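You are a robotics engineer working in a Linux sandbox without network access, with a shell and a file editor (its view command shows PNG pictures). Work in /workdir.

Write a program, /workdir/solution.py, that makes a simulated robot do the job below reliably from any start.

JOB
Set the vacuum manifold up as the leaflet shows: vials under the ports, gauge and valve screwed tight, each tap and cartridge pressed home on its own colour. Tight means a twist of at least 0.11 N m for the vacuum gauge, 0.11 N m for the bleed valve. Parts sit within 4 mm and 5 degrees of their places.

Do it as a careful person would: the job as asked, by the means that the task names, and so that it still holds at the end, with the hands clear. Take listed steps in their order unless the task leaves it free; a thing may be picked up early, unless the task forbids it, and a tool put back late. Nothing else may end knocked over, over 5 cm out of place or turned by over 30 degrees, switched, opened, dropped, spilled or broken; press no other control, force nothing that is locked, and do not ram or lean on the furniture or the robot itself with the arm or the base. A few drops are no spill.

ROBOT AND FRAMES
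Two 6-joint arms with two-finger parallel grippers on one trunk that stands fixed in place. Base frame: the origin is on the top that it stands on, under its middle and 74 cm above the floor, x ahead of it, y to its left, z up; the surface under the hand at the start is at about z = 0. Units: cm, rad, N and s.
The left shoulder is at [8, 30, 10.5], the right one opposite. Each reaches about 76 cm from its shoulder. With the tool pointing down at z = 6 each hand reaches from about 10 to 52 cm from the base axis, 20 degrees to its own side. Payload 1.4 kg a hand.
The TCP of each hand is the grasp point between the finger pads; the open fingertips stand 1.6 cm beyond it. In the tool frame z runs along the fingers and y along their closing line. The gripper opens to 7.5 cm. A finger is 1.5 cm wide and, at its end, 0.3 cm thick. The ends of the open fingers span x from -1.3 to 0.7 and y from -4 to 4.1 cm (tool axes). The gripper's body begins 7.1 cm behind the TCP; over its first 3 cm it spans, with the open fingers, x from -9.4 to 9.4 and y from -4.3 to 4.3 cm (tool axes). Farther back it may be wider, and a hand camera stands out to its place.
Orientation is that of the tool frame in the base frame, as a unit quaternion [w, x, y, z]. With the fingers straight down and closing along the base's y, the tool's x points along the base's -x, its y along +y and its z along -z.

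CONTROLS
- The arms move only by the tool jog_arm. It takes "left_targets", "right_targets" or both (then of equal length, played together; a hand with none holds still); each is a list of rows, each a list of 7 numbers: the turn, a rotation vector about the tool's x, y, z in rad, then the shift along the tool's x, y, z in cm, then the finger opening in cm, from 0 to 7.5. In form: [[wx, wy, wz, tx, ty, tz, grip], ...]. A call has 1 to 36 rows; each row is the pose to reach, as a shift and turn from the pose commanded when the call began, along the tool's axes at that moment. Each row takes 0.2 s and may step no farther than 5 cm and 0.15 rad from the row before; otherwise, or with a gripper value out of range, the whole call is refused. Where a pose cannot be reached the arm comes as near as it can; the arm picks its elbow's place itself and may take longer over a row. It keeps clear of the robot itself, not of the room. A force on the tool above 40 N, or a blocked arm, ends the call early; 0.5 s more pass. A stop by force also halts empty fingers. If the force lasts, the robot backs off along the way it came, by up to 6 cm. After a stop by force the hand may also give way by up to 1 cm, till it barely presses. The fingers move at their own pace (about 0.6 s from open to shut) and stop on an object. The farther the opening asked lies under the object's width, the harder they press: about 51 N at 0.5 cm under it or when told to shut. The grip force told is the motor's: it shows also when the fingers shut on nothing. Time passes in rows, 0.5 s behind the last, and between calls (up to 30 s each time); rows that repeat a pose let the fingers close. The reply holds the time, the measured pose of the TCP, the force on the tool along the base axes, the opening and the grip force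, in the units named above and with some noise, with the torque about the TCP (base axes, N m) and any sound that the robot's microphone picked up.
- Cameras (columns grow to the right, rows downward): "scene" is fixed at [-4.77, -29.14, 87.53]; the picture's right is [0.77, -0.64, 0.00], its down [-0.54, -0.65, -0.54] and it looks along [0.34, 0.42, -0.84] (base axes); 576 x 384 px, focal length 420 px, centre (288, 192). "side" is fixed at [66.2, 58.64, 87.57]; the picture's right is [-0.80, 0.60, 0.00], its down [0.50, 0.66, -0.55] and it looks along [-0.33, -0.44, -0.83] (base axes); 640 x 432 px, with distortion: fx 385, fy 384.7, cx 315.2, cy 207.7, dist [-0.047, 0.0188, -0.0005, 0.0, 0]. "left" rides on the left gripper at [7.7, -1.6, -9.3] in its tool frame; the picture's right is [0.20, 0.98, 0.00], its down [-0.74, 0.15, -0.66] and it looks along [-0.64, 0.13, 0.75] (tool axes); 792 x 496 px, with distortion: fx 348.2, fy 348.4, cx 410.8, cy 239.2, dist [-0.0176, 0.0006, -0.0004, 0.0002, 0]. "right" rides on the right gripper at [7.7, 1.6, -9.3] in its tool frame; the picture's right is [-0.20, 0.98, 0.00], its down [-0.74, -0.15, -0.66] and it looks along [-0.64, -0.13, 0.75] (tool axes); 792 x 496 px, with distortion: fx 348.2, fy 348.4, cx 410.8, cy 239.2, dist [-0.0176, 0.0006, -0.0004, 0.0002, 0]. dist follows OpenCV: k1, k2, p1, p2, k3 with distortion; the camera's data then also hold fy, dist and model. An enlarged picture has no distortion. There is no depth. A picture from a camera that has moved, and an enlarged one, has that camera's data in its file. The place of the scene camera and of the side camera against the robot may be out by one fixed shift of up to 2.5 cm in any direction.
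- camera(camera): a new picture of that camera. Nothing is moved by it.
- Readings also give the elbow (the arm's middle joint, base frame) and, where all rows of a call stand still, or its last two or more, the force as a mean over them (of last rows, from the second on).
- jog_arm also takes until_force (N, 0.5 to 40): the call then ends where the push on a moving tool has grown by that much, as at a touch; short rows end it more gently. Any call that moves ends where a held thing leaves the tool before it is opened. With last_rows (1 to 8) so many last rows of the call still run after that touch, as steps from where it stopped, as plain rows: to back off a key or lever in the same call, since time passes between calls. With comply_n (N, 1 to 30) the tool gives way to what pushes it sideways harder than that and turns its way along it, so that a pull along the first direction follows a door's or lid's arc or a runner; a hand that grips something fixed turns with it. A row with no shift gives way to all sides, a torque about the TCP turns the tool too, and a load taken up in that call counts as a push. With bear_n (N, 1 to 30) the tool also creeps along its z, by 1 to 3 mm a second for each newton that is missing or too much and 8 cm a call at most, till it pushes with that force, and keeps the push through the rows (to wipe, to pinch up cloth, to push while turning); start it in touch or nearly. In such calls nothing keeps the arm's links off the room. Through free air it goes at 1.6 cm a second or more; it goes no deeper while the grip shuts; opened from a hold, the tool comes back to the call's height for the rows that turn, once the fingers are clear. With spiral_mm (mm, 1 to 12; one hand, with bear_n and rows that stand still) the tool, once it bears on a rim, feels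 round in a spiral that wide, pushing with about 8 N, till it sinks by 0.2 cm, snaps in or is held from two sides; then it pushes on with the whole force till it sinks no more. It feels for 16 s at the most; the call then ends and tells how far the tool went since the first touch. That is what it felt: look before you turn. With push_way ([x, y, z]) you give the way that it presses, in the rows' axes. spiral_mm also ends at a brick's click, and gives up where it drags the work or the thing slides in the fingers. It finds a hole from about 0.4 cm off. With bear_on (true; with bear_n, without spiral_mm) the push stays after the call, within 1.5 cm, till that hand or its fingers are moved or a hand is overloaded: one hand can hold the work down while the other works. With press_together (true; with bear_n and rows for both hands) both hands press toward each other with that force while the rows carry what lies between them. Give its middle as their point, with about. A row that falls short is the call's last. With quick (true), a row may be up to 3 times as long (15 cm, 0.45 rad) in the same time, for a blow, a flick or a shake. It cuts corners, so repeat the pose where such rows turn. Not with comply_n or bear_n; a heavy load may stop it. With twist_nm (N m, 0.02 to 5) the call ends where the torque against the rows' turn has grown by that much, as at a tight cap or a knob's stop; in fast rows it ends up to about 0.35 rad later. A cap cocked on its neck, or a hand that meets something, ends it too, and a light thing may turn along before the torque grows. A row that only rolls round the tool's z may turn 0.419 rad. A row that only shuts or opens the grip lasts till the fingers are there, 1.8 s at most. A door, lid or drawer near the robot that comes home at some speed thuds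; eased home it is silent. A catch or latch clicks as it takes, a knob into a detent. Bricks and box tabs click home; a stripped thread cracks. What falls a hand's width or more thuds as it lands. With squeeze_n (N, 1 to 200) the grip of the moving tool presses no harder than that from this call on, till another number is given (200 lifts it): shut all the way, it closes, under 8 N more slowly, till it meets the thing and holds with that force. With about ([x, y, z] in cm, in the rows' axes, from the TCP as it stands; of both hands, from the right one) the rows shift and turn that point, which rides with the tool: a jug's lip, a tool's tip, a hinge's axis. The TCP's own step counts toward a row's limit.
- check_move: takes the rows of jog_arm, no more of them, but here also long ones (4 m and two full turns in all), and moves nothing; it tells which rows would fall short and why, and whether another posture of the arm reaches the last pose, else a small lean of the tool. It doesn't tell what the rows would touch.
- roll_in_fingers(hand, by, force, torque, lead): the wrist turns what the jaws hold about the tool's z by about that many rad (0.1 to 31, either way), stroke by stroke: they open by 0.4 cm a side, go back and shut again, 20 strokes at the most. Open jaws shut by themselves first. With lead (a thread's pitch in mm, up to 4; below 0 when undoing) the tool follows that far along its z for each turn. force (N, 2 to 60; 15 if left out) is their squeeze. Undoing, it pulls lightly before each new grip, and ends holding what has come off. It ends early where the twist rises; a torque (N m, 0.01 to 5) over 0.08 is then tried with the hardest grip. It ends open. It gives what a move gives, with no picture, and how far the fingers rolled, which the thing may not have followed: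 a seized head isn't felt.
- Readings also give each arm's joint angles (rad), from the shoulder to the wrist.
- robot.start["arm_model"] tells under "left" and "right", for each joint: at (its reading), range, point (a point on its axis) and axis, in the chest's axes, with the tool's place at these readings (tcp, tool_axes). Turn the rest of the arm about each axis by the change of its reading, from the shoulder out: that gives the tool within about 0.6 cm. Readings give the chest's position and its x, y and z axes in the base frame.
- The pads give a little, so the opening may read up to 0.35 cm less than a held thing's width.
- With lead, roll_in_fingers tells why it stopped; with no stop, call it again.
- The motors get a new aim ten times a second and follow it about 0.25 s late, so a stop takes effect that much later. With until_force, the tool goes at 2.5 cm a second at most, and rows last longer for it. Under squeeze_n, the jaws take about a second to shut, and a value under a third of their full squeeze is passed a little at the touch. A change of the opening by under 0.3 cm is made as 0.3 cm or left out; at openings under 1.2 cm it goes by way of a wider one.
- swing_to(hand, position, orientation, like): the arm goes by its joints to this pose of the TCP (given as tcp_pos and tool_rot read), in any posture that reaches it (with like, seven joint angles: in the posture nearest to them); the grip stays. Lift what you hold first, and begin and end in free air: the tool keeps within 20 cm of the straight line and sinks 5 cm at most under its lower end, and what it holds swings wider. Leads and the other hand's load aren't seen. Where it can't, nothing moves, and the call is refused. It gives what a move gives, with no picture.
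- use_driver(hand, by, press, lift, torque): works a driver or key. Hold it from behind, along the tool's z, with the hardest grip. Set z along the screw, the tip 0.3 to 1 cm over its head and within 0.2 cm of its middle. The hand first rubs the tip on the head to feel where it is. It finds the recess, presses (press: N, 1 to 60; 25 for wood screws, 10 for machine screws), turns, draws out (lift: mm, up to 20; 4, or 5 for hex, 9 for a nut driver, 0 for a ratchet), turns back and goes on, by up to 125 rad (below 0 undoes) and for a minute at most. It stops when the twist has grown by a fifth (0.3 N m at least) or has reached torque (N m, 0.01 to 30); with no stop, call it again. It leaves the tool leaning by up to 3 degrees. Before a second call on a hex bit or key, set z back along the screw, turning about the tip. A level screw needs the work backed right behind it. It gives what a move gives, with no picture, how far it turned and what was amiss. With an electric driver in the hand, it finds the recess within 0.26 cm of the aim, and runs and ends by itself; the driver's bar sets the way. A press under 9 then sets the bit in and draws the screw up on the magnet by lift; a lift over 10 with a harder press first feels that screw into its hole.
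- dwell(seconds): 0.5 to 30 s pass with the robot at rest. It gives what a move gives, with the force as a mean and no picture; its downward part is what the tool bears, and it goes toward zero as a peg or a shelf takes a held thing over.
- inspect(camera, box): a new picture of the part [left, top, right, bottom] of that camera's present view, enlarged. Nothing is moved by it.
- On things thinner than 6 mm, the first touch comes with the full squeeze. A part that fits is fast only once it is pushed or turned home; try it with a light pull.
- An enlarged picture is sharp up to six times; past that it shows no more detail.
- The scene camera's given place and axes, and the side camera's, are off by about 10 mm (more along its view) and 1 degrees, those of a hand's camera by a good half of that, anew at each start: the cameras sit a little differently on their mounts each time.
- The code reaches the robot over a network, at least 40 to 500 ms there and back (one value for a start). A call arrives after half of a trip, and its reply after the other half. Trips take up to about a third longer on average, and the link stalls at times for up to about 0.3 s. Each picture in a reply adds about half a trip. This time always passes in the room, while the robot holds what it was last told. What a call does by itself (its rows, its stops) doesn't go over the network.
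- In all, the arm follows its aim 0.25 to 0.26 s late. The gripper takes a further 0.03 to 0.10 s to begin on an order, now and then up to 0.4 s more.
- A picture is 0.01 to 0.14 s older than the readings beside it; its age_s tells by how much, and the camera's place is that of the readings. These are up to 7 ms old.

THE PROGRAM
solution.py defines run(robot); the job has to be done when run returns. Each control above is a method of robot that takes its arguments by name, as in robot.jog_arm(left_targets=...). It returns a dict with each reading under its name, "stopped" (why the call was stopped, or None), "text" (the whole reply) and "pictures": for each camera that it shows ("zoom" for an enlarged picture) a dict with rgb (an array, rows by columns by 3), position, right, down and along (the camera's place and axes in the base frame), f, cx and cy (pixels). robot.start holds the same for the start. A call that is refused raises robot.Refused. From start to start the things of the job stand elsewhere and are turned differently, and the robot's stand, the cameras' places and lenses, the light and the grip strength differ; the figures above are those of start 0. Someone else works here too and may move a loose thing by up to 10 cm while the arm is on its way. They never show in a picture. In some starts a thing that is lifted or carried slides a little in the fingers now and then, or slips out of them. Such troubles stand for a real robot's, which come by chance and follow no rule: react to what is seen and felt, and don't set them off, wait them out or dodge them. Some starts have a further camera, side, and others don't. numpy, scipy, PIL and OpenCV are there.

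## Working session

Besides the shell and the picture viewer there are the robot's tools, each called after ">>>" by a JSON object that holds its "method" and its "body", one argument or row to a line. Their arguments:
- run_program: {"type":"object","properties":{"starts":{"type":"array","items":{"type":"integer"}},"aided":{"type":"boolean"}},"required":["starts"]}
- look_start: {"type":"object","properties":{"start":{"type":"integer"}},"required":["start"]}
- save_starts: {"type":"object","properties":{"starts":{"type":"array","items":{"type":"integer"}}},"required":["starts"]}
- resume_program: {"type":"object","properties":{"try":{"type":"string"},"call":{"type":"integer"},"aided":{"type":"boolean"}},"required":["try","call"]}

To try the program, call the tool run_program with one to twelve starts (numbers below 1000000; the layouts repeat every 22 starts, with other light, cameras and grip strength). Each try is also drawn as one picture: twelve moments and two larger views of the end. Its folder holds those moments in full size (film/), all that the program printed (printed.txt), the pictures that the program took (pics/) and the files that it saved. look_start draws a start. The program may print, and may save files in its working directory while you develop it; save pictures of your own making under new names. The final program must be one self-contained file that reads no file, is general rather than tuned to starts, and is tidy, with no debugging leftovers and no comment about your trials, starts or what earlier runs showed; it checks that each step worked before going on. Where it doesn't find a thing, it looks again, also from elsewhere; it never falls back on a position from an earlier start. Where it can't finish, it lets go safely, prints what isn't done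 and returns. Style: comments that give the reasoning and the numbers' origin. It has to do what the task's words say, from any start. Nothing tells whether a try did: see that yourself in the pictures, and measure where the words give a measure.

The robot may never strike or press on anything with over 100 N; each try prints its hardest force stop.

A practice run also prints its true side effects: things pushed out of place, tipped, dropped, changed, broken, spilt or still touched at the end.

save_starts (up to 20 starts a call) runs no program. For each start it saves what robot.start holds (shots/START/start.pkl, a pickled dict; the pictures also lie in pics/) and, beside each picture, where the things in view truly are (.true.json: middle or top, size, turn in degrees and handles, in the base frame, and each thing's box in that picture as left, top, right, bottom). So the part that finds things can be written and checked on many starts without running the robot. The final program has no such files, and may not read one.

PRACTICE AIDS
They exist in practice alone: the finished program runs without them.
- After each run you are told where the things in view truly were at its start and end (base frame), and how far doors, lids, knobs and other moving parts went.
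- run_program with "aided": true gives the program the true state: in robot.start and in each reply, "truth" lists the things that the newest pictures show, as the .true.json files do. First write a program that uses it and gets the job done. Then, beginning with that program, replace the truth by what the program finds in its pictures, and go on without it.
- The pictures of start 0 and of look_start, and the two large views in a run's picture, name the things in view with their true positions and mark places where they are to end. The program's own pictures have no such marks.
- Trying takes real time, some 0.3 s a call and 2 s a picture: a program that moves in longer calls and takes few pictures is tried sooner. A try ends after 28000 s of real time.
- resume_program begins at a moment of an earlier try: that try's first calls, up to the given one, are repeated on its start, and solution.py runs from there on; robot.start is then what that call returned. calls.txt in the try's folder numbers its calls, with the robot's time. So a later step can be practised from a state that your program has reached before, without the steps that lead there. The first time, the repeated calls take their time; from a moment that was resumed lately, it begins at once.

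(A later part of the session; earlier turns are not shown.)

```bash
cd /workdir; cat src/l_fit.py
```

```text
from k_hands import *  #dev


# ======================================================================================
# Setting a part into its place, watched by both hands' cameras
# ======================================================================================

PRESSED = ("tap", "cartridge")
FASTENED = ("gauge", "valve", *PRESSED)
# The glass shows too faintly to aim a plate within its play of 0.16 cm. So it goes in as a lid goes into a box: one corner
# dips in, slides to the end wall, its long side is let in and slides to the long wall, and then the rest is let in.
# For each stage: how far that corner is past its place, along and across; the two slopes; its height over the rim.
DIP = np.array([[-0.7, -0.7, 0.06, 0.12, 0.7], [-0.7, -0.7, 0.06, 0.12, -0.7], [0.4, -0.7, 0.06, 0.12, -0.7],
                [0.4, -0.7, 0, 0.12, -0.7], [0.15, 0.45, 0, 0.12, -0.7], [0.15, 0.45, 0, 0, -1.1]])
CORNERS = np.array([[10.3 * s, 4.8 * t, 0] for s in (-1, 1) for t in (-1, 1)])


class Displaced(Trouble):
    """The manifold has to be found anew."""


class Place:
    """Where a part belongs: on base, at seat in that thing's frame. marks: the things that show where the seat is.
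    Heights above the seat: at depth its foot meets the mouth, under inside it has found the hole, at lift it is free."""

    def __init__(self, base, seat, inside, depth, lift, marks):
        self.base, self.seat, self.marks = base, seat, marks
        self.inside, self.depth, self.lift = inside, depth, lift

    @property
    def pose(self):
        return self.base.pose @ self.seat


class Sight:
    """A part's pose in its seat's frame. found, anchored: whether the part, and what it belongs on, were seen."""

    def __init__(self, offset, found=True, anchored=True):
        self.found, self.anchored = found, anchored
        self.aside, self.height, self.tilt = norm(offset[:2, 3]), offset[2, 3], angle_between(offset[:3, 2], EZ)


class Fitter(Hands):
    def __init__(self, robot):
        super().__init__(robot)
        self.built, self.manifold_is_fresh = [self.tank], False
        self.make_places()

    def make_places(self):
        tank, rack, cover = self.tank, self.rack, self.cover
        self.places = {rack: Place(tank, shift(0, 0, TANK_FLOOR), 8.6, TANK_TOP - TANK_FLOOR, 10.4, [tank]),
                       cover: Place(tank, shift(0, 0, TANK_TOP - COVER_UNDER), 1.1, COVER_UNDER, 3.5, [tank, rack])}
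        for vial, tap, cartridge, port in zip(self.vials, self.taps, self.cartridges, PORTS):
            self.places[vial] = Place(rack, shift(*port, VIAL_SEAT), 3.5, RACK_TOP - VIAL_SEAT, 9.5, [rack])
            self.places[tap] = Place(cover, flat(*port, -PI / 2, PORT_TOP - 0.63), 0.39, 0.63, 2.1, [cover])
            self.places[cartridge] = Place(tap, shift(0, 0, 3.58 - 0.75), 0.52, 0.75, 2.2, [cover, tap])
        for fitting in self.fittings:
            self.places[fitting] = Place(cover, shift(*BOSSES[fitting.kind], BOSS_TOP - SCREWED_IN), 0.52, 0.56, 2.1, [cover])

    def move_manifold(self, move):
        for thing in self.built:
            thing.pose = move @ thing.pose

    def watch(self, arm, part, tools):
        """Bring the other hand to where its camera shows the part's place, while this one goes through these poses."""
        place = self.places[part]
        if part.kind in KINDS:
            P = apply(place.pose, EZ * place.depth) + np.r_[np.outer([0.25, 0.8, 1.5, 2.2], EZ), circle(0, 0, 0.1, 1.2, 4)[:, :3]]
        else:
            P = apply(self.tank.pose, rectangle(span(11.5), span(6), TANK_TOP + 0.3, 4, 2)[:, :3])
        arm.planned = list(arm.model.solve(np.array(tools))[0])
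        own = unit(arm.model.camera(arm.planned[0])[:3, 3] - P.mean(0)) * [1, 1, 0]

        def merit(sides):
            # This hand's camera cannot tell how far along its view a thing lies; the watcher has to, from the side.
            across = np.abs(np.cross(sides, own)[:, 2]) / max(norm(own), 0.3)
            lowest = 0.2 if part.kind in KINDS else 0.45        # only from above does a plate show how it is turned
            return (0.35 + across) * (1 - 0.4 * sides[:, 2] ** 2) * np.clip((sides[:, 2] - lowest) / 0.1 + 1, 0, 1)

        try:
            self.post(self.other(arm), P, arm.solids(arm.planned[0]) + self.world.fixed + self.world.opaque([part]), merit)
        finally:
            arm.planned = []

    def measure(self, arm, part, loose=1.0):
        """Picture the part and its place from both hands. Returns the part's pose in the frame of its seat.

        Three twists are unknown: of the part in the jaws, of the manifold, and of the watcher's camera against this
        hand's. Each fit of one thing to one picture narrows them down, as in a Kalman filter."""
        place, held = self.places[part], part.holder is arm
        seat = place.pose
        M = arm.tool @ inv(part.grip) if held else part.pose
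        x, P = np.zeros(18), np.zeros((18, 18))
        P[:6, :6] = covariance_in(np.eye(4), part.grip, IN_JAWS * loose) if held else spread(3, [0.1, 0.1, 0.3])
        P[6:12, 6:12], P[12:, 12:] = spread([0.4, 0.4, 1], [0.25, 0.25, 0.15]) * loose, spread(0.4, 0.25)
        mouth = apply(seat, EZ * place.depth)
        found = set()
        scores = []  #dev
        for camera in (arm, self.other(arm)):
            if part.kind in KINDS:
                view = np.array([mouth, middle_of(part, M), apply(M, EZ * 0)])
                picture = self.close_up(camera, view, 2.5 if camera is arm else 3.5)
            else:
                picture = self.eyes.take(camera, mouth, 13) if camera is not arm else self.eyes.take(arm)
            if held and camera is arm:
                M = arm.model.tool(picture.q) @ inv(part.grip)
            for thing in [part, *place.marks] if camera is arm else [*place.marks, part]:
                start = M if thing is part else thing.pose
                J, to_thing = np.zeros((6, 18)), adjoint(inv(start) @ seat)
                J[:, :6] = np.eye(6) * (thing is part)
                J[:, 6:12], J[:, 12:] = to_thing * (thing is not part), to_thing * (camera is not arm)
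                expected = start @ from_twist(J @ x)
                # One picture is not to be believed beyond the shapes' own errors: 1 % in depth, 0.015 cm across.
                aim = middle_of(part, M) if thing is part else mouth
                ray = aim - picture.pose[:3, 3]
                noise = spread(0.7 if thing.kind in KINDS else 0.15, [0.015, 0.015, 0.008 * norm(ray)])
                S = J @ P @ J.T + covariance_in(start, frame(ray, [0.3, 0.5, 0.1], aim), noise)
                in_front = part.shape.placed(M @ from_twist(x[:6])) if held and thing is not part and part.kind != "vial" else []
                before, picture.robot = picture.robot, picture.robot + in_front
                result = self.sought(thing, expected, picture, S, 1.5 * (thing is place.marks[0]))
                picture.robot = before
                change = to_twist(inv(expected) @ result.pose)
                surprise = change @ np.linalg.solve(S, change)
                scores.append((round(float(result.score), 2), int(result.seen), int(surprise)))  #dev
                # The farther a fit lies from what was expected, the better it has to be.
                if result.score > 0.3 + min(surprise / 80, 0.2) and result.seen > 12:
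                    found.add(thing)
                    gain = P @ J.T @ np.linalg.inv(S)
                    x = x + gain @ change
                    P = P - gain @ (S - np.linalg.inv(np.linalg.inv(S) + result.info)) @ gain.T
        self.move_manifold(seat @ from_twist(x[6:12]) @ inv(seat))
        if held:
            part.grip = trued(inv(from_twist(x[:6])) @ part.grip)
        else:
            part.pose = M @ from_twist(x[:6])
        offset = inv(place.pose) @ M @ from_twist(x[:6])
        J = np.c_[adjoint(inv(seat) @ M), -np.eye(6), np.zeros((6, 6))]  #dev
        J = (adjoint(inv(shift(offset[:3, 3]))) @ J)[3:]  #dev
        doubt = np.sqrt(np.diag(J @ P @ J.T))  #dev
        log("   measure", scores, "grip", tw(x[:6]), "base", tw(x[6:12]), "cam", tw(x[12:]), "\n        offset", offset[:3, 3], "tilt", np.degrees(offset[:2, 2]).round(1), "yaw", round(np.degrees(yaw_of(offset)), 1), "doubt", doubt)  #dev
        return Sight(offset, part in found, bool(found - {part}))

    def aim_for(self, arm, tool):
        """The tool pose that puts the load on its seat. A round part keeps the turn that it has at the pose tool."""
        part = arm.load
        seat = self.places[part].pose
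        if part.kind in KINDS:
            seat = seat @ turn(EZ, yaw_of(inv(seat) @ tool @ inv(part.grip)))
        return seat @ part.grip

    def from_seat(self, arm):
        """Where the load's foot is in the frame of its seat, by the joints' readings."""
        return (inv(self.places[arm.load].pose) @ arm.tool @ inv(arm.load.grip))[:3, 3]

    def line_up(self, arm, tool):
        """Carry the load to just over its place. Returns the tool's pose at the seat, and the rise to the hover."""
        part, place = arm.load, self.places[arm.load]
        self.reach(arm, shift(0, 0, place.lift) @ tool)
        self.check_load(arm)
        hover = shift(0, 0, min(place.lift, place.depth + 1.4))
        self.watch(arm, part, [hover @ tool, tool])
        # It may have slid on the way. These long things would meet the tank before the cameras have told that.
        seen = part.kind not in FASTENED and self.look_at_load(arm)
        for k in range(3):
            tool = self.aim_for(arm, tool)
            if norm(arm.miss(hover @ tool, inv(part.grip)[:3, 3])) > 0.4:
                arm.move(hover @ tool, 0.6)
            sight = self.measure(arm, part)
            self.check_load(arm)
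            seen = seen or sight.found or self.look_at_load(arm)
            if sight.anchored and seen and sight.aside < 0.5 and sight.tilt < 0.06 and sight.height > place.depth + 0.5:
                break
            if not sight.anchored and k == 0:
                self.watch(arm, part, [hover @ tool, tool])
            elif not sight.anchored and (part.kind in KINDS or not self.manifold_is_fresh):
                raise Displaced("the manifold is not where it was seen")
            elif not sight.anchored:
                break
        if not seen or self.from_seat(arm)[2] < place.depth + 0.2:
            raise Trouble(f"the {part.name} cannot be held over its place")
        return tool, hover

    def dip(self, arm, corner):
        """The postures that work a plate into the tank, this corner first, and their least room to the joints' limits."""
        place, (s, t) = self.places[arm.load], np.sign(corner[:2])
        x, y, along, across, z = (np.interp(np.arange(21) / 4, np.arange(6), column) for column in DIP.T)
        M = shift(corner + np.c_[s * x, t * y, place.depth + z]) @ pose(rot(np.c_[-t * across, s * along, 0 * z])) @ shift(-corner)
        Q, reach = arm.model.solve(place.pose @ M @ arm.load.grip)
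        return np.clip(Q, Q_LOW, Q_HIGH), reach.min()

    def lower_plate(self, arm, tool):
        """Set the rack into the tank, or the cover onto it."""
        plate, place = arm.load, self.places[arm.load]
        tool, hover = self.line_up(arm, tool)
        for corner in sorted(CORNERS, key=lambda corner: -self.dip(arm, corner)[1])[:3]:
            Q = self.dip(arm, corner)[0]
            arm.move(arm.model.tool(Q[0]), 0.6)
            arm.follow(Q, False)
            self.look_at_load(arm)      # where it has landed on the rim, it has turned in the jaws
            offset = inv(place.pose) @ arm.tool @ inv(plate.grip)
            log("   dip", corner[:2], "reach", round(self.dip(arm, corner)[1], 2), "corners", apply(offset, CORNERS)[:, 2] - place.depth, "at", offset[:2, 3], round(np.degrees(yaw_of(offset)), 1), "force", arm.force)  #dev
            if apply(offset, CORNERS)[:, 2].max() < place.depth - 0.45:
                # It now bears on two walls, and so tells best where the tank stands.
                self.move_manifold(place.pose @ flat(*offset[:2, 3] - 0.1 * np.sign(corner[:2]), yaw_of(offset)) @ inv(place.pose))
                if self.sink(arm, 0):
                    return
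            arm.move(hover @ self.aim_for(arm, tool), 0.6, False)
            self.measure(arm, plate)
        self.manifold_is_fresh = False
        raise Displaced(f"the {plate.name} does not go in")

    def sink(self, arm, lowest):
        """Lower the load that has entered its place, by stages, so that it bears with little force where it catches."""
        foot, caught = inv(arm.load.grip)[:3, 3], 0
        while caught < 3:
            height = max(self.from_seat(arm)[2] - 2.5, lowest)
            aim = shift(0, 0, height - 0.2 * (height == 0)) @ self.aim_for(arm, arm.tool)
            arm.move(aim, 0.45, False)
            self.check_load(arm)
            log("   sink", round(height, 2), self.from_seat(arm), "force", arm.force)  #dev
            if self.from_seat(arm)[2] > height + 0.6:
                caught += 1
                above = shift(0, 0, self.from_seat(arm)[2] + 0.6) @ self.aim_for(arm, arm.tool)
                arm.move(above, 0.45, False)
                arm.settle(above, foot, 0.08, 3, 0.15, False)
            elif height == lowest:
                return True
        return False

    def set_in(self, arm, tool):
        """Lower the load's foot into its hole. Returns the tool's pose at the seat.

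        A descent ends about 0.12 cm off and the holes take a part from about 0.2 cm off, so now and then it lands
        on the rim. That does no harm: the cameras tell where it has landed, and it is lifted and lowered again."""
        part, place = arm.load, self.places[arm.load]
        tool, hover = self.line_up(arm, tool)
        drift = np.zeros(3)
        for k in range(8):
            tool, foot = self.aim_for(arm, tool), inv(part.grip)[:3, 3]
            # Should the cameras be wrong alike each time, later tries feel round the aim.
            aim = shift(0.2 * (k > 2) * np.array([np.cos(2.4 * k), np.sin(2.4 * k), 0]) - drift) @ tool
            if k:
                arm.move(hover @ aim, 0.6, False)
            start = arm.settle(hover @ aim, foot, 0.08, 4, 0.15)
            arm.move(shift(0, 0, place.inside - 0.8) @ aim, 0.35, False)
            drift += 0.4 * (arm.miss(aim, foot) - start - drift) * [1, 1, 0]
            left = self.from_seat(arm)
            log("   peck", k, "start", start, "left", left, "force", arm.force)  #dev
            self.check_load(arm)
            if place.inside > 1 and left[2] < place.inside - 0.2:
                return tool
            sight = self.measure(arm, part, 0.5)
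            # A thread sinks in so little that its place has to tell; anything else cannot be so low outside its hole.
            if sight.height < place.inside and sight.aside < (0.2 if part.kind in BOSSES else 0.45):
                return self.aim_for(arm, tool)
        arm.move(shift(0, 0, place.lift) @ tool, 0.6, False)
        raise Trouble(f"the {part.name} does not go in")
```

```bash
cd /workdir; cat src/m_job.py | sed -n 1,290p
```

```text
from l_fit import *  #dev
from harness import save, STATE, Tap  #dev
import traceback  #dev


# ======================================================================================
# Pressing home and screwing tight
# ======================================================================================

HOME = 0.08         # cm. A tap or a cartridge that has not snapped in rests 0.1 to 0.2 cm too high; the cameras tell 0.04.
TWIST = 0.18        # N m beyond the joints' friction: well over the 0.11 asked for, as that friction varies by 0.04
# The jaws slip at a twist of about 0.7 x squeeze x radius, and so cannot strip a thread.
SLIP, MOST_SLIP = 0.26, 0.45


class Fastener(Fitter):
    def press(self, arm):
        """Push the load till it is heard to snap in, and let it go in any case: lifting it might lift the cover.
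        It takes at 21 to 25 N, and only if the push is straight. The robot counts an arm that stays wound up so far
        as blocked, so the hard pushes are short. The last ones rock the part, in case it is not as upright as it looks."""
        part, snaps = arm.load, arm.snaps
        foot, upright, lean = inv(part.grip)[:3, 3], self.aim_for(arm, arm.tool), np.zeros(3)
        pushes = [([8], 0)] + [([force, force, 8], 0) for force in (18, 23, 27, 31)] + [([29, 29, 8], 0.03)] * 4
        part.presses += 1

        def posture(lean):
            return arm.model.solve(shift(apply(arm.tool, foot)) @ pose(rot(lean) @ upright[:3, :3]) @ shift(-foot))[0]

        try:
            for k, (forces, rock) in enumerate(pushes):
                self.check_load(arm)
                try:
                    arm.push(forces, foot, posture(lean + rock * rot(k * PI / 2 * EZ) @ EX))
                    lean += 0.5 * np.clip(to_twist(upright @ inv(arm.tool))[:3], -0.03, 0.03) * (rock == 0)
                except Stopped:
                    pass
                log("   press", forces[0], "of", round(arm.strength(arm.q, foot)), self.from_seat(arm), arm.force, "lean", np.degrees(to_twist(arm.tool @ inv(upright))[:3]).round(1), "open", arm.opening, "snaps", arm.snaps - snaps)  #dev
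                if part.snaps + arm.snaps > snaps:
                    break
            arm.push([1.5], foot, posture(lean))
            log("   eased", self.from_seat(arm), arm.force)  #dev
        finally:
            self.let_go(arm, upright @ inv(part.grip))
            part.snaps += arm.snaps - snaps

    def arc(self, arm, tool, axis, angles, opening):
        """Postures in which the tool has turned by these angles round an upright axis, and which of them are free."""
        tools = shift(axis) @ turn(EZ, angles) @ shift(-axis) @ tool
        Q, reach = arm.model.solve(tools, 2)
        free = (reach > 0.07) & (arm.model.solve(shift(0, 0, 1) @ tools, 1)[1] > 0.04)
        if free.any():
            free[free] = self.world.room(arm, Q[free], opening, 0.5, [*self.fittings, *self.arms.values()])[0] > 0.3
        return Q, free & (np.abs(np.diff(Q, axis=0, prepend=Q[:1])).max(1) < 0.4)

    def start_thread(self, arm):
        """Turn the load as far as the grip that brought it lets it be turned, so that it stands safely."""
        foot = apply(arm.tool, inv(arm.load.grip)[:3, 3])
        Q, free = self.arc(arm, shift(0, 0, -0.8) @ arm.tool, foot, -0.1 * np.arange(30), arm.opening)
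        Q = Q[:np.argmin(np.r_[free, False])]
        try:
            if len(Q):
                arm.follow(Q, False)
            log("   turned", len(Q) * 0.1, self.from_seat(arm), arm.force)  #dev
            arm.push([1], PAD)
        finally:
            self.let_go(arm)

    def best_stroke(self, part):
        """How far the part can be turned clockwise in one go, and the arm and the grip at the start of that."""
        grips, angles, strokes = GRIPS[part.kind], -0.13 * np.arange(75), []
        M = shift(part.pose[:3, 3])
        for arm, k in itertools.product(self.arms.values(), np.flatnonzero((grips.slants < 1) & (grips.costs < 0.25))):
            free = self.arc(arm, M @ grips.poses[k], M[:3, 3], angles, grips.widths[k] + 1.8)[1]
            for first in np.flatnonzero(free & ~np.r_[False, free[:-1]]):
                count = np.argmin(np.r_[free[first:], False])
                spare = max(count - 24, 0) // 2
                angle, grip = 0.13 * (count - 2 * spare - 1), turn(EZ, angles[first + spare]) @ grips.poses[k]
                tried = sum(side == arm.side and norm(to_twist(inv(M @ grip) @ tool)[:3]) < 0.3 for side, tool in part.failed)
                strokes.append((np.log(angle + 0.01) - 1.2 * grips.slants[k] - grips.costs[k] - tried, angle, arm, grip))
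        if not strokes or max(s[1] for s in strokes) < 0.3:
            raise NoWay(f"there is no room to turn the {part.name}")
        return max(strokes, key=lambda s: s[0])[1:]

    def screw(self, part):
        """Turn a fitting that stands in its boss, stroke by stroke, till it has borne the twist in two grips running."""
        angle, arm, grip = self.best_stroke(part)
        log("   strokes", arm.side, round(angle, 2), np.degrees(angle_between(grip[:3, 2], -EZ)).round())  #dev
        radius = HOLDS[part.kind][0]
        part.width, opening = 2 * radius, 2 * radius + 1.8
        angles = np.linspace(0, -angle, int(angle / 0.12) + 3)
        tools = shift(part.pose[:3, 3]) @ turn(EZ, [0, -angle / 2, -angle]) @ grip
        part.failed.append((arm.side, tools[0]))
        self.reach(arm, shift(0, 0, 2.5) @ tools[0], opening)
        self.watch(arm, part, tools)
        frictions, slip, passed, borne = [0.07], SLIP, 0, 0
        try:
            for n in range(int(32 / angle) + 8):        # the thread takes 16 to 19 rad
                sight = self.measure(arm, part)
                if not sight.anchored:
                    raise Displaced("the manifold is not where it was seen")
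                if not sight.found or sight.aside > 0.35 or sight.tilt > 0.2:
                    part.pose = None
                    raise Trouble(f"the {part.name} does not stand in its boss")
                if borne >= 2 and sight.height < 0.13:
                    return self.done(part)
                axis = np.r_[self.places[part].pose[:2, 3], part.pose[2, 3]]
                tool = shift(axis) @ grip
                if n:       # the way back, with open jaws, tells how much of the torque that is read is friction
                    arm.follow(self.arc(arm, tool, axis, angles[:passed][::-1], opening)[0])
                    frictions.append(abs(arm.torque[2]))
                else:
                    arm.move(tool, 0.45)
                arm.settle(tool, PAD, 0.15, 3)
                arm.set_grip(0, slip / (0.007 * radius))
                if not is_between_jaws(arm, part):
                    raise Trouble(f"the jaws have not shut on the {part.name}")
                # Aiming 0.6 cm too low presses the thread in with about 3 N.
                Q = self.arc(arm, shift(0, 0, -np.clip(2 * sight.height, 0, 0.6)) @ tool, axis, angles, opening)[0]
                # Jaws that slip for long walk off the part, so near the end the twist is read every half radian.
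                passed, twists = 0, []
                for piece in np.array_split(Q, int(angle / (0.55 if sight.height < 0.2 else 1.5)) + 1):
                    arm.follow(piece, False)
                    passed, twists = passed + len(piece), twists + [arm.torque[2] - np.median(frictions)]
                    if twists[-1] > TWIST:
                        break
                log("   stroke", n, "slip", round(slip, 2), "open", arm.opening, "twist", np.array(twists), "friction", round(frictions[-1], 2), "force", arm.force)  #dev
                arm.set_grip(opening)
                borne = borne + 1 if twists[-1] > TWIST else 0
                if not borne and sight.height < 0.06 and twists[-1] > 0.4 * TWIST:      # the jaws slip too early
                    slip = min(1.25 * slip, MOST_SLIP)
            raise Trouble(f"the {part.name} does not get tight")
        finally:
            arm.set_grip(opening)
            if part.pose is not None:
                self.draw_off(arm, part)

    def done(self, part):
        """Note that a part is in its place. What is fast stands exactly on its seat."""
        log("SET", part.name)  #dev
        if part.kind in FASTENED:
            seat = self.places[part].pose
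            part.pose = seat @ turn(EZ, yaw_of(inv(seat) @ part.pose))
        self.built.append(part)
        self.manifold_is_fresh = False


# ======================================================================================
# The job
# ======================================================================================

def clearance(grips, M):
    """For each grip on a thing at M, the height of the hand's lowest point, from the side where that is highest."""
    balls, heights = hand_balls("left", round(grips.widths.max() + 0.9, 1)), []
    for tools in M @ grips.turns[:, None] @ grips.poses:
        low = (tools[:, 2, :3] @ balls[:, :3].T + tools[:, 2, 3:] - balls[:, 3] - 0.3 * (balls[:, 3] > 1)).min(1)
        heights.append(np.where(np.abs(tools[:, 2, 1]) < 0.45, low, -9))
    return np.max(heights, 0)


def releases(thing, grips, rest):
    """For each grip, the pose at which to let a thing go so that it settles into the pose rest, and the cost of that.
    Where the hand would meet the bench first, a part that is to lie is tipped a little or sinks the last millimetres."""
    lies = thing.kind in KINDS and abs(rest[2, 2]) < 0.9
    tips = np.array([0, 0.1, -0.1, 0.2, -0.2, 0.3, -0.3] if lies else [0])
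    poses = np.array([shift(0, 0, -foot_height(thing, M)) @ M for M in turn(EY, tips) @ rest])
    rises = np.maximum(0.06 - np.array([clearance(grips, M) for M in poses]), 0)
    costs = np.where(rises < (1 if lies else 0.01), 3 * rises + 6 * np.abs(tips)[:, None], np.inf)
    k = costs.argmin(0)
    return shift(np.outer(rises[k, np.arange(len(k))], EZ)) @ poses[k], costs.min(0)


@functools.cache
def rests_of(thing):
    """Each way to rest on the bench, with the cost of leaving the thing so from each grip, and the grips that take it so."""
    grips = GRIPS[thing.kind]
    return [(rest, releases(thing, grips, rest)[1] + (n > 0), clearance(grips, rest) > 0)      # the first is the safest
            for n, rest in enumerate(KINDS[thing.kind].poses if thing.kind in KINDS else [np.eye(4)])]


TANK_SHIFT = 3.6        # cm. The tank may end up to 5 cm from where it stood, and the work nudges it by some millimetres.


class Job(Fastener):
    def __init__(self, robot):
        super().__init__(robot)
        self.tank_is_settled = False

    def weakness(self, arm, part, Q):
        """What it costs if a part that is to be pressed home is held so that the arm cannot press hard."""
        return np.clip((36 - arm.strength(Q, PAD)) / 4, 0, 6) * (part.kind in PRESSED)

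    def putting(self, arm, part):
        place = self.places[part]
        mouth = apply(place.pose, EZ * place.depth)

        def drawbacks(tools, Q):
            # The hand's own camera has to look down on the place.
            steep = unit(apply(tools, arm.model.mount[:3, 3]) - mouth)[:, 2]
            return 2.5 * np.clip((0.45 - steep) / 0.3, 0, 1) + self.weakness(arm, part, Q)

        return Options(self.world, arm, part, place.pose, False, place.lift, extra=drawbacks)

    def put_costs(self, part):
        """For each arm, what it costs to set a part in with each grip. Any will do for one that has no place yet."""
        if self.places[part].base not in self.built:
            return {arm: GRIPS[part.kind].costs for arm in self.arms.values()}
        holder, part.holder = part.holder, None
        costs = {arm: self.putting(arm, part).cost + GRIPS[part.kind].costs for arm in self.arms.values()}
        part.holder = holder
        return costs

    def prospects(self, part):
        """As put_costs, but with a grip that does not suit its place the part may be put down and taken anew, twice."""
        costs = self.put_costs(part)
        for _ in range(2):
            best = np.minimum(*costs.values())
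            onward = np.min([np.minimum(leaving + best[takes].min(initial=20), 20) for _, leaving, takes in rests_of(part)], 0)
            costs = {arm: np.minimum(cost, onward + 4.5 + 3 * part.regrips + GRIPS[part.kind].costs) for arm, cost in costs.items()}
        return costs

    def plan(self, part, costs=None):
        """The cost, the arm to take the part with, and what each grip will cost later on."""
        costs = costs or self.prospects(part)
        return min(((self.best_grip(arm, part, later).cost, arm, later) for arm, later in costs.items()), key=lambda plan: plan[0])

    def plan_aside(self, part):
        """As plan, for a part that is only to be put elsewhere."""
        return self.plan(part, {arm: GRIPS[part.kind].costs for arm in self.arms.values()})

    @contextlib.contextmanager
    def as_if_set(self, parts):
        """For a look ahead: these parts are in their places meanwhile."""
        before, built = [(part.pose, part.last_pose) for part in parts], self.built
        for part in parts:
            part.pose, self.built = self.places[part].pose, self.built + [part]
        try:
            yield
        finally:
            self.built = built
            for part, poses in zip(parts, before):
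                part.pose, part.last_pose = poses

    def effort(self, part):
        """What it would cost to set a part in that lay in the open: 1 to 5 where its place is in good reach."""
        return min(cost[rests_of(part)[0][2]].min() for cost in self.prospects(part).values())

    def most_pressing(self, parts):
        """These parts, or the one of them that has to go first because the others would bar the way to its place."""
        if parts[0].kind not in PRESSED:
            return parts
        with self.as_if_set(parts):
            crowded = {part: self.effort(part) for part in parts}
        hard = {part: self.effort(part) for part in parts if crowded[part] > 4.5}
        barred = [part for part in hard if crowded[part] > hard[part] + 1.5]
        return [max(barred, key=hard.get)] if barred else parts

    def worst_effort(self, move):
        """That of the parts at the manifold's ends, were the tank moved so."""
        before, worst = self.tank.pose, 0
        self.tank.pose = move @ before
        with contextlib.ExitStack() as ahead:
            ahead.enter_context(self.as_if_set([self.rack, self.cover]))
            for step in (self.fittings, self.taps, self.cartridges):
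                worst = max(worst, self.effort(step[0]), self.effort(step[-1]))
                ahead.enter_context(self.as_if_set(step))
        self.tank.pose = before
        return worst

    def make_reachable(self):
        """A port next to one arm's foot is too near for that arm and too far for the other. Then the empty tank is drawn
        a little way off by a wall, which is lifted by a hair so that the tank cannot tip."""
        tank, choices = self.tank, []
        present, walls = self.worst_effort(np.eye(4)), unit(GRIPS["tank"].poses[:, :3, 3] * [1, 1, 0])
        for outward in (EX, EY, -EX, -EY) if present > 6 else ():
            way = TANK_SHIFT * tank.pose[:3, :3] @ outward
            swept = apply(shift(np.outer([0.5, 1], way)) @ tank.pose, tank.balls[:, :3])
            if room_between(self.world.fixed + self.world.solids([tank]), swept, tank.balls[:, 3], 1).min() > 0.7:
                costs, effort = np.where(walls @ outward > 0.9, GRIPS["tank"].costs, np.inf), self.worst_effort(shift(way))
                for arm in self.arms.values():
                    grasp = self.best_grip(arm, tank, costs, 2, lambda tools, Q: 99 * (inverse(arm.side, shift(way) @ tools)[1] < 0.07))
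                    choices += [(effort + 0.2 * grasp.cost, arm, grasp, way)] * bool(grasp.cost < 20 and effort < present - 1)
        log("EFFORT", round(present, 1), [(round(c[0], 1), c[1].side, c[3]) for c in choices])  #dev
        if not choices:
            return
        _, arm, grasp, way = min(choices, key=lambda choice: choice[0])
        before, tank.width = tank.pose, grasp.width
        self.reach(arm, shift(0, 0, 3) @ grasp.tool, 3.4)
        try:
            self.close_on(arm, tank, grasp.tool, HOLDS["tank"][3])
            start, aim = arm.tool, shift(EZ) @ grasp.tool
```

```bash
cd /workdir; cat src/m_job.py | sed -n 290,560p
```

```text
            start, aim = arm.tool, shift(EZ) @ grasp.tool
            arm.move(aim, 0.35, False)
            for _ in range(2):      # the second pull makes up for what the arm has given way
                aim = shift((way - (arm.tool - start)[:3, 3]) * [0.9, 0.9, 0]) @ aim
                arm.move(aim, 0.3, False)
                log("   drawn", (arm.tool - start)[:3, 3], arm.force, arm.opening)  #dev
            drawn = shift((arm.tool - start)[:3, 3] * [1, 1, 0])
            arm.move(drawn @ grasp.tool, 0.3, False)
            before = drawn @ before
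        finally:
            tank.pose = before
            arm.set_grip(3.4)
            self.draw_off(arm, tank)
        self.seek_manifold()

    def free_spots(self, arm, part, count):
        """Random level poses on the bench that have room for the part, the roomiest more often."""
        P = self.bench_points()
        tank = box(*(span(half + 3) for half in TANK_HALF), (0, TANK_TOP)).moved(self.tank.pose)
        solids = self.world.fixed + self.world.solids([part]) + [tank]
        room = np.min([s.gap(P) - 3 * (s.centre[2] + s.extent[2] > 5) for s in solids], 0)
        far = norm(P[:, :2] - [8, 30 * SIDES[arm.side]], axis=1)
        size = 12.5 if part.kind not in KINDS else 5.5 if part.kind in ("cartridge", "vial") else 3.5
        weight = (np.clip(room - size + 1, 0, 5) + 1e-6) * (far > 14) * (far < 55)
        return shift(RANDOM.choice(P, count, p=weight / weight.sum()) * [1, 1, 0]) @ turn(EZ, RANDOM.uniform(-PI, PI, count))

    def stage(self, arm):
        """Put the load down where one of the hands can take it in a better grip."""
        part, found = arm.load, []
        part.regrips += 1
        later = self.prospects(part)
        for n, (rest, _, takes) in enumerate(rests_of(part)):
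            (released,), (risk,) = releases(part, present_grip(part), rest)
            least, costs = min(cost[takes].min(initial=np.inf) for cost in later.values()), []
            if risk + (n > 0) + least + 2 >= min((f[0] for f in found), default=np.inf):
                continue
            for spot in self.free_spots(arm, part, 250):
                down = Options(self.world, arm, part, spot @ released, False, 3)
                if np.isfinite(down.cost[0]):
                    again = min((Options(self.world, each, part, spot @ rest, True, 4, takes & (cost < least + 4)).cost + cost).min()
                                for each, cost in later.items())
                    costs.append(down.cost[0] + min(again, least + 10) + 0.02 * norm(spot[:3, 3] - arm.tool[:3, 3]))
                    found.append((costs[-1] + risk + (n > 0), down.tool[0], spot @ rest))
                    if np.sum(np.array(costs) < least + 6) >= 8 or len(costs) >= 40:
                        break
        if not found:
            return self.put_back(arm)
        cost, tool, M = min(found, key=lambda f: f[0])
        log("stage", part.name, len(found), "cost", round(cost, 1), middle_of(part, M), "slope", round(M[2, 2], 2))  #dev
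        self.put_down(arm, tool, M)

    def fit_in(self, arm, tool):
        part = arm.load
        part.failed.append((arm.side, tool))
        part.misses += 1
        (self.set_in if part.kind in KINDS else self.lower_plate)(arm, tool)
        if part.kind in BOSSES:
            return self.start_thread(arm)
        if part.kind in PRESSED:
            self.press(arm)
        else:
            if part.kind == "vial":     # a push would wedge it beside the lower hole, which it finds by itself
                self.sink(arm, 1.3)
                arm.settle(shift(0, 0, 1.3) @ self.aim_for(arm, tool), inv(part.grip)[:3, 3], 0.1, 2, 0.15, False)
                arm.move(shift(0, 0, 0.25) @ self.aim_for(arm, tool), 0.35, False)
                log("   down", self.from_seat(arm), "force", arm.force)  #dev
            arm.push([0], PAD)
            self.let_go(arm, self.aim_for(arm, arm.tool) @ inv(part.grip))
        self.accept(arm, part)

    def accept(self, arm, part):
        """Look whether a part that was let go sits in its place."""
        place, sight = self.places[part], self.measure(arm, part)
        if not sight.found:
            self.watch(arm, part, [arm.tool])
            sight = self.measure(arm, part)
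        if part.kind in PRESSED:        # the snap tells more than the height; without it, only three hard presses do
            sits = part.snaps > 0 and sight.height < 0.3 or part.presses >= 3 and sight.height < HOME
        else:       # a vial's height is hard to see; one that has caught on the rack's middle plate stands 0.8 cm too high
            sits = sight.height < (0.55 if part.kind == "vial" else 0.45)
        if not sight.found and part.kind != "vial" and part.snaps < 1:
            part.pose = None
        aside, tilt = (0.4, 0.12) if part.kind in KINDS else (0.9, 0.04)        # a plate is compared with the faint glass
        if part.pose is None or not sits or sight.aside > aside or sight.tilt > tilt:
            part.snaps = 0
            raise Trouble(f"the {part.name} does not sit in its place")
        if part.kind not in KINDS:
            self.move_manifold(flat(*part.pose[:2, 3], yaw_of(part.pose)) @ inv(flat(*place.pose[:2, 3], yaw_of(place.pose))))
        self.done(part)

    def has_entered(self, part):
        """Whether a part that is to be fastened stands in its hole. It may be fast, so it must not be lifted."""
        if part.pose is None or part.kind not in FASTENED:
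            return False
        sight = Sight(inv(self.places[part].pose) @ part.pose)
        return sight.aside < 0.35 and sight.height < self.places[part].depth + 0.15 and sight.tilt < 0.2

    def fasten(self, part):
        if part.kind in BOSSES:
            return self.screw(part)
        costs = {arm: np.minimum(cost, 12) for arm, cost in self.put_costs(part).items()}
        arm = min(costs, key=lambda arm: self.best_grip(arm, part, costs[arm], 1).cost)
        self.grasp(arm, part, costs[arm], 1)
        self.watch(arm, part, [arm.tool])
        self.measure(arm, part)
        self.press(arm)
        self.accept(arm, part)

    def seek(self, part):
        """Look for a part round where it was last, on the manifold too, and then on the whole bench."""
        bench = self.bench_points()
        lid = apply(self.tank.pose, lattice([-10, -5, 0], [10, 5, 0], 2.5).reshape(-1, 3))
        lid[:, 2] = TANK_TOP + 2 if self.cover in self.built else TANK_FLOOR + RACK_TOP + 0.8
        everywhere = np.vstack([bench, lid])
        areas = [] if part.last_pose is None else [everywhere[norm(everywhere[:, :2] - part.last_pose[:2, 3], axis=1) < 14]]
        for P in areas + [bench]:
            self.pictures = []
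            if P is bench:
                for side in SIDES:
                    self.look_over(P, side, 5)
            else:
                self.look_at(P, 3 if part.kind in KINDS else 4, distance=(24, 45) if part.kind in KINDS else (32, 48))
            self.search([part], P, 3 if part.kind in KINDS else 2)
            if part.pose is not None:
                return
        raise Trouble(f"the {part.name} was not found")

    def seek_manifold(self):
        """The plate that was last set in shows better than the glass."""
        for arm in self.arms.values():
            if arm.load in (self.rack, self.cover):     # it would hide the view
                self.put_back(arm)
        top = next(t for t in (self.cover, self.rack, self.tank) if t in self.built)
        before, self.pictures = top.pose, []
        P = before[:3, 3] + lattice([-12, -12, 4], [12, 12, 4], 3).reshape(-1, 3)
        self.look_at(P, 4, distance=(32, 48), elevation=(40, 90), but=self.built)
        try:
            self.search([top], P, 2, 0 if top is self.tank else before[2, 3])
        finally:
            now, top.pose = top.pose, before
        if now is None:
            raise Trouble("the manifold was not found")
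        # Its ends look alike, but nobody has turned it round.
        self.move_manifold(now @ turn(EZ, PI * (np.cos(yaw_of(now) - yaw_of(before)) < 0)) @ inv(before))
        self.manifold_is_fresh = True

    def loose(self):
        return [t for t in (self.rack, self.cover, *self.parts) if t not in self.built and t.pose is not None]

    def hemmed_in(self):
        """A part that lies so near the tank that the cover would keep the hands from it."""
        near = [t for t in self.loose() if t.kind in KINDS and min(s.gap(middle_of(t)) for s in self.tank.solids) < 10]
        with self.as_if_set([self.cover]):
            costs = [self.plan_aside(t)[0] for t in near]
        return [t for t, cost in zip(near, costs) if cost > 5 and self.plan_aside(t)[0] < cost - 1.5]

    def advance(self, parts):
        """Do the next thing toward setting these parts in."""
        for arm in self.arms.values():
            if arm.load is not None:
                options = self.putting(arm, arm.load) if arm.load in parts and arm.load.misses < 2 else None
                return self.fit_in(arm, options.tool[0]) if options and np.isfinite(options.cost[0]) else self.stage(arm)
        if not self.tank_is_settled:
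            self.tank_is_settled = True
            return self.make_reachable()
        for part in filter(self.has_entered, parts):
            return self.fasten(part)
        for part in self.hemmed_in() if self.cover in parts else ():
            log("HEMMED", part.name)  #dev
            return self.take(self.plan_aside(part)[1], part, GRIPS[part.kind].costs)
        parts, plans = self.most_pressing(parts), []
        for part in parts:
            if part.pose is not None and not any(plan[0] < 5 for plan in plans):
                plans.append((*self.plan(part), part))
        if all(np.isinf(plan[0]) for plan in plans):
            for part in parts:
                if part.pose is None:
                    return self.seek(part)
            # What is left lies too close to other things: clear the nearest of these away.
            middle = middle_of(parts[0])
            near = sorted((min(s.gap(middle) for s in t.solids), n, t) for n, t in enumerate(self.loose()) if t is not parts[0])
            plans = [(cost + gap, arm, later, t) for gap, _, t in near[:3] if gap < 9 for cost, arm, later in [self.plan_aside(t)]]
        cost, arm, later, part = min(plans, key=lambda plan: plan[0], default=(np.inf,) * 4)
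        if np.isinf(cost):
            name, parts[0].pose = parts[0].name, None       # a new look may show that it lies otherwise
            raise NoWay(f"no grip on the {name}")
        log("PLAN", part.name, round(cost, 1))  #dev
        self.take(arm, part, later)

    def recover(self, trouble):
        for arm in self.arms.values():
            if arm.adrift:
                arm.set_grip(arm.grip)      # for a reading of the jaws at rest
                arm.anchor()
            part = arm.load
            if part is not None and not is_between_jaws(arm, part):
                part.pose = arm.tool @ inv(part.grip)
                part.holder = arm.load = part.pose = None
                arm.set_grip(min(part.width + 1.5, 7.5))
        if isinstance(trouble, Displaced):
            self.seek_manifold()
        elif isinstance(trouble, (Stopped, NoWay)):        # most often the other arm was too near
            for arm in sorted(self.arms.values(), key=lambda arm: -arm.tool[2, 3]):
                if arm.load is None:
                    self.park(arm)

    def steps(self):
        """In the leaflet's order."""
        if STATE.get("short"):  #dev
            return [self.rack], [self.cover], self.taps[:3], self.cartridges[:3]  #dev
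        return [self.rack], self.vials, [self.cover], self.fittings, self.taps, self.cartridges

    def do_step(self, step):
        """Set these parts in, and tell whether that has worked. A part needs two or three moves if all goes well."""
        trouble = None
        for _ in range(10 + 6 * len(step)):
            parts = [p for p in step if p not in self.built]
            parts = [p for p in parts if self.places[p].base in self.built]  #dev
            if not parts or STATE["clock"] > STATE["until"]:  #dev
                break  #dev
            try:
                save(self, f"s{STATE['calls']}")  #dev
                self.recover(trouble)
                trouble = None
                self.advance(parts)
            except (Trouble, ValueError) as error:      # the latter from a fit that has broken down
                log("TROUBLE", error if isinstance(error, Trouble) else traceback.format_exc())  #dev
                trouble = error
            if all(part in self.built for part in step):
                return True
        return STATE["clock"] < STATE["until"]  #dev
        return False

    def withdraw(self):
        """Put down what is still held, and take both hands clear of the work."""
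        for arm in 2 * sorted(self.arms.values(), key=lambda arm: arm.load is not None):
            try:
                self.recover(None)
                if arm.load is not None:
                    self.stage(arm)
                self.park(arm)
            except Trouble as trouble:
                print("While leaving:", trouble)


def run(robot):
    robot = Tap(robot)  #dev
    job = Job(robot)
    try:
        job.look_round()
        log("missing", [t.name for t in job.world.things.values() if t.pose is None])  #dev
        save(job, "survey")  #dev
        all(job.do_step(step) for step in job.steps())
    except Trouble as trouble:
        print("Giving up:", trouble)
    except Exception:  #dev
        log(traceback.format_exc())  #dev
    finally:
        job.withdraw()
    left = [part.name for step in job.steps() for part in step if part not in job.built]
    print("Not done: " + ", ".join(left) if left else "The manifold is set up.")
    log("END", left)  #dev
```

```bash
cd /workdir; cat src/e_world.py; cat dev/harness.py
```

```text
from d_calib import *  #dev


# ======================================================================================
# The things on the bench, the hand as a cloud of balls, and the room between them
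# ======================================================================================

class Thing:
    """Something on the bench. pose is None while it is not known where it is."""

    def __init__(self, name, shape, kind=None, colour=None):
        self.name, self.shape, self.kind, self.colour = name, shape, kind or name, colour
        self.holder = self.grip = None      # the arm that has it, and the tool's pose in the thing's frame
        self.width = 0.0                    # between the jaws that hold it
        self.misses = 0                     # tries to set it in, since it was taken up
        self.presses = self.snaps = 0       # tries to push it home; snaps that were heard in them, less pops
        self.regrips = 0                    # times that it was put down on the way
        self.pose = self.mark = self.last_pose = None
        self.failed = []                    # hands and tool poses with which a try went wrong
        self.score = 0.0                    # the share of its edges that showed when it was found

    @property
    def pose(self):
        return self._pose

    @pose.setter
    def pose(self, M):
        self._pose, self.solids = None, []
        if M is not None:
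            self._pose = self.last_pose = trued(M)
            self.solids = self.shape.placed(self._pose)

    def balls(self):
        """Balls (x, y, z, radius) that fill its solids, or for a plate line its rim."""
        out = []
        for s in self.shape.solids:
            a, b, h = s.half
            if not s.is_round:
                r = min(h, 0.5)
                P = rectangle(span(max(a - r, 0)), span(max(b - r, 0)), r - h, int(a * 2) + 1, int(b * 2) + 1, corner=-0.2)
            elif h < 0.6 * a:
                r = max(h, 0.2)
                P = circle(0, 0, 0, max(a - r, 0), 10)
            else:
                r, P = a, line([0, 0, min(a / 2 - h, -0.01)], [0, 0, max(h - a / 2, 0.01)], int(2 * h / a))
            out.append(np.c_[apply(s.M, P[:, :3]), np.full(len(P), r)])
        return np.vstack(out)


# A finger's outline, measured in the hand's own pictures: z, its edge toward -x, and its thickness there.
# The other edge is straight, at x = 0.74, and the pad is flat.
FINGER = np.array([[-6.7, -9.4, 2.4], [-5.5, -9.4, 2.4], [-3.7, -5.0, 1.6], [-1.5, -2.8, 0.7], [0.1, -1.35, 0.42],
                   [1.07, -0.54, 0.27], [TIP, -0.3, 0.25]])
FINGER_BACK = 0.74


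def finger_balls():
    """One finger, with its pad in the plane y = 0."""
    out, z = [], TIP - 0.125
    while z > -6:
        edge, thick = (np.interp(z, FINGER[:, 0], FINGER[:, k]) for k in (1, 2))
        r = thick / 2
        count = 2 + int((FINGER_BACK - edge - thick) / max(thick, 0.4))
        out += [(x, r, z, r) for x in np.linspace(edge + r, FINGER_BACK - r, count)]
        if r > 0.25:        # the balls round the edges off: put the edges back
            out += [(edge + 0.1, 0.1, z, 0.1), (FINGER_BACK - 0.1, thick - 0.1, z, 0.1), (FINGER_BACK - 0.1, 0.1, z, 0.1)]
        z -= 0.3 + 0.3 * thick
    return np.array(out)


FINGER_BALLS = finger_balls()


@functools.lru_cache(maxsize=64)
def hand_balls(side, opening):
    """Fingers, rail, motor and camera. What is far from the fingertips is made fatter, as it errs more."""
    y = -2.0 * SIDES[side]
    rail = [(x, v, -7.9, 1.5) for x in np.linspace(-8.5, -0.3, 6) for v in np.linspace(-3.2, 3.2, 5)]
    motor = [(-4.4, 0, z, 3.6) for z in (-11.5, -14, -16.6)] + [(-8.3, v, -10, 1.8) for v in (-1.5, 1.5)]
    camera = [(x, y + v, z, 1.6) for x, z in ((8.6, -10.5), (9.7, -11.5), (8.6, -12.2)) for v in (-1.1, 1.1)]
    stalk = [(x, y * x / 9, -12, 2.0) for x in (0.5, 3, 5.5)]
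    fingers = [(FINGER_BALLS + [0, opening / 2, 0, 0]) * [1, s, 1, 1] for s in (-1, 1)]
    balls = np.vstack([*fingers, rail, motor, camera, stalk])
    balls[:, 3] += 0.03 * np.maximum(-1.5 - balls[:, 2], 0)
    return balls


@functools.lru_cache(maxsize=64)
def hand_solids(opening):
    """What of the hand hides things from a camera."""
    out = [box((-9.6, 0.8), span(4), (-9, -6.7)), cone(-20, -9, 3.2, x=-4.4)]
    for z0, z1 in ((0.5, TIP), (-0.3, 0.5), (-1.5, -0.3), (-2.6, -1.5), (-3.8, -2.6), (-6.7, -3.8)):
        edge, thick = (np.interp(z0, FINGER[:, 0], FINGER[:, k]) for k in (1, 2))
        out += [box((edge, FINGER_BACK), span(thick / 2, s * (opening + thick) / 2), (z0, z1)) for s in (-1, 1)]
    return out


def room_between(solids, P, radii, cap):
    """The least gap, up to cap, between the solids and each set of balls (P: sets x balls x 3)."""
    least = np.full(P.shape[:2], float(cap)).ravel()
    points, reach = P.reshape(-1, 3), np.tile(radii, len(P))
    low, high = (points - reach[:, None] - cap).T.copy(), (points + reach[:, None] + cap).T.copy()
    first, last = low.min(1, initial=np.inf), high.max(1, initial=-np.inf)
    for s in solids:
        a, b = s.centre - s.extent, s.centre + s.extent
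        if (a < last).all() and (b > first).all():
            near = np.flatnonzero((low[2] < b[2]) & (low[1] < b[1]) & (high[1] > a[1]))
            near = near[(low[0, near] < b[0]) & (high[0, near] > a[0]) & (high[2, near] > a[2])]
            if len(near):
                least[near] = np.minimum(least[near], s.gap(points[near]) - reach[near])
    return least.reshape(P.shape[:2]).min(1)


LINK_RADIUS = 4.6


def furniture():
    """The arms' feet and plates, and the scene camera's stand, as the side camera shows them."""
    out = [cone(0, 7, 6.5), rod(np.array([0, 0, 5.0]), np.array([-6, -6, 60]), 5)]
    for s in SIDES.values():
        out += [box((1, 10.8), span(10.5, 30 * s), (0, 1)), cone(0, 14, 5.2, x=6, y=30 * s)]
    return out


class World:
    def __init__(self):
        self.things, self.arms, self.fixed = {}, {}, furniture()

    def add(self, thing):
        self.things[thing.name] = thing
        return thing

    def solids(self, but=()):
        return [s for t in self.things.values() if t not in but and t.holder is None for s in t.solids]

    def opaque(self, but=()):
        return [s for t in self.things.values() if t not in but and t.holder is None
                and t.kind not in ("tank", "vial", "unseen") for s in t.solids]

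    def screens(self, picture, but=()):
        """All that can hide a thing in this picture."""
        return picture.robot + self.opaque(but)

    def room(self, arm, Q, opening, cap=1.0, but=(), load=None):
        """The least gap round the arm in each of the postures Q, and the height of the hand's lowest point.
        but: things that do not count; an arm among them counts as parked. load: balls that it carries (tool frame)."""
        F = arm.model.frames(Q)
        balls = hand_balls(arm.side, round(float(opening), 1))
        balls = balls if load is None else np.vstack([balls, load])
        P = apply(F[-1], balls[:, :3])
        shoulder, elbow, wrist, hand = (F[k][:, None, :3, 3] for k in (1, 2, 3, 4))
        t = np.linspace(0, 1, 7)[:, None]
        links = np.concatenate([shoulder + t[3:] * (elbow - shoulder), elbow + t[1:] * (wrist - elbow), hand], 1)
        others = [s for other in self.arms.values() if other is not arm
                  for q in ([other.parked] if other in but else [other.q, *other.planned]) for s in other.berth(q)]
        gap = room_between(self.fixed + others + self.solids(but), np.concatenate([P, links], 1),
                           np.r_[balls[:, 3], np.full(links.shape[1], LINK_RADIUS)], cap)
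        # The hand, and above all its camera, can also meet its own arm.
        big = (balls[:, 3] > 1) & (balls[:, 3] < 3)
        for a, b, size in ((shoulder, elbow, LINK_RADIUS), (elbow, wrist, LINK_RADIUS - 1)):
            along = np.clip(((P[:, big] - a) * (b - a)).sum(2) / ((b - a) ** 2).sum(2), 0, 1)
            own = norm(P[:, big] - a - along[..., None] * (b - a), axis=2) - balls[big, 3] - size
            gap = np.minimum(gap, np.where(own.min(1) < 0, own.min(1), cap))
        return gap, (P[..., 2] - balls[:, 3] - 0.2 * (balls[:, 3] > 1)).min(1)
import sys,os,time,pickle,glob,traceback
sys.path[:0]=['/workdir/src','/workdir/dev']
import numpy as np,cv2
np.set_printoptions(precision=2,suppress=True,linewidth=190)
import b_vision
_log=[None]; STATE=dict(clock=0,calls=0,pics=0,until=1300,short=True)
def log(*a):
    if _log[0] is None: _log[0]=open('log.txt','a',buffering=1) if 'runs' in os.getcwd() else sys.stdout
    print(f"[{STATE['calls']} t{STATE['clock']:.0f} c{time.process_time():.0f} p{STATE['pics']}]",*a,file=_log[0])
class Tap:
    def __init__(s,r): s.r=r; s.start=r.start; s.Refused=r.Refused; s.rec=[]
    def __getattr__(s,n):
        def call(**k):
            STATE['calls']+=1; o=getattr(s.r,n)(**k); STATE['clock']=o.get('clock',STATE['clock'])
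            if o.get('text') and any(w in o['text'] for w in('leant','sound','heard','click','thud','crack','short by')): log('SAID',said(None,o))
            for p in o.get('pictures',{}).values(): STATE['pics']+=1; p['id']=(os.getcwd(),STATE['pics'])
            if 'runs' in os.getcwd():
                with open('rec.pkl','ab') as f: pickle.dump((STATE['calls'],n,k,{a:b for a,b in o.items() if a not in('pictures','truth')},STATE.get('tag'),{x:a.aim for x,a in STATE.get('arms',{}).items()}),f)
            if o.get('stopped'): log('STOPPED',n,o['stopped'])
            if 'truth' in o: STATE['truth']=o['truth']
            return o
        return call
_init=b_vision.Picture.__init__
def init(s,data,*a): _init(s,data,*a); s.id=data.get('id')
b_vision.Picture.__init__=init
def getstate(s):
    d=dict(s.__dict__)
    if d.get('id'): d.pop('rgb',None)
    for k in('evidence','depth'): d.pop(k,None)
    return d
def getattr_(s,n):
    if n=='rgb':
        f=sorted((x for x in glob.glob(f'{s.id[0]}/pics/*.png') if not x.split('/')[-1].startswith('000')),key=lambda x:int(x.split('/')[-1].split('_')[0])); s.rgb=cv2.imread(f[s.id[1]-1])[...,::-1].copy(); return s.rgb
    raise AttributeError(n)
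b_vision.Picture.__getstate__=getstate; b_vision.Picture.__getattr__=getattr_
class P(pickle.Pickler):
    def persistent_id(s,o):
        if isinstance(o,Tap): return 'robot'
        if isinstance(o,b_vision.Shape): return 'shape'
def save(job,name):
    with open(name+'.pkl','wb') as f: P(f).dump(job)
def restore(path,robot=None,shape=None):
    class U(pickle.Unpickler):
        def persistent_load(s,i): return robot if i=='robot' else None
    job=U(open(path,'rb')).load()
    import c_shapes as C
    for t in job.world.things.values():
        f=getattr(C,t.kind+'_shape',None)
        if not hasattr(t,'last_pose'): t.last_pose=t.pose if t.pose is not None or getattr(t,'last_seen',None) is None else C.shift(t.last_seen)
        t.snaps=getattr(t,'snaps',0)
        if f: t.shape=f(C.COLOURS[t.colour]) if t.colour else f(); t.pose=t.pose; t.__dict__.pop('balls',None)
    for a in job.arms.values(): a.snaps=getattr(a,'snaps',0)
    job.tank_is_settled=getattr(job,'tank_is_settled',True); job.manifold_is_fresh=getattr(job,'manifold_is_fresh',False)
    return job

def trace(tag,picture,*items):
    if 'runs' in os.getcwd():
        with open('trace.pkl','ab') as f: pickle.dump((STATE['calls'],tag,picture.__getstate__()|dict(robot=None),[(t.name,M) for t,M in items]),f)
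def truth(name):
    for t in STATE.get('truth',()):
        if all(w in t.get('name','') for w in name.split() if not w.isdigit()): yield {k:v for k,v in t.items() if k not in('box','size','handles')}
def tw(v): return np.r_[np.degrees(v[:3]).round(1),v[3:].round(2)]
def said(arm,reply=None):
    import re
    return re.sub(r'\b(left|right)_[a-z_ ]+: *(\[[^\]]*\]|[-\d.]+)|chest \w+: *\[.*\]|clock: [\d.]+|\s+',' ',re.sub(r'\w+ joints allow a turn.*?\]','',(reply or arm.reply).get('text',''))).replace('  ','').strip()

def records(run):
    with open(f'/workdir/runs/{run}/rec.pkl','rb') as f:
        while True:
            try: yield pickle.load(f)
            except EOFError: return

def revive(path,robot):
    import m_job as J
    S=restore(path,robot); old=S.arms
    S.world.arms=S.arms={side:J.Arm(robot,a.model) for side,a in old.items()}
    for side,a in S.arms.items():
        o=old[side]; a.grip,a.load,a.way,a.q=o.grip,o.load,o.way,a.read-J.PLAY*o.way
        if hasattr(o,'lag'): a.lag,a.lag_doubt,a.aim,a.adrift=o.lag,o.lag_doubt,o.aim,o.adrift
        else: a.aim,a.adrift=o.aim,o.adrift
        if a.load is not None: a.load.holder=a
        a.parked=getattr(o,'parked',a.parked)
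    for t in S.world.things.values(): t.misses=getattr(t,'misses',0); t.presses=getattr(t,'presses',0); t.regrips=getattr(t,'regrips',0); t.last_seen=getattr(t,'last_seen',None)
    STATE['pics']=len(robot.start.get('pictures',{})); S.make_places(); STATE['calls']=int(path.split('/s')[-1][:-4])
    return S
```

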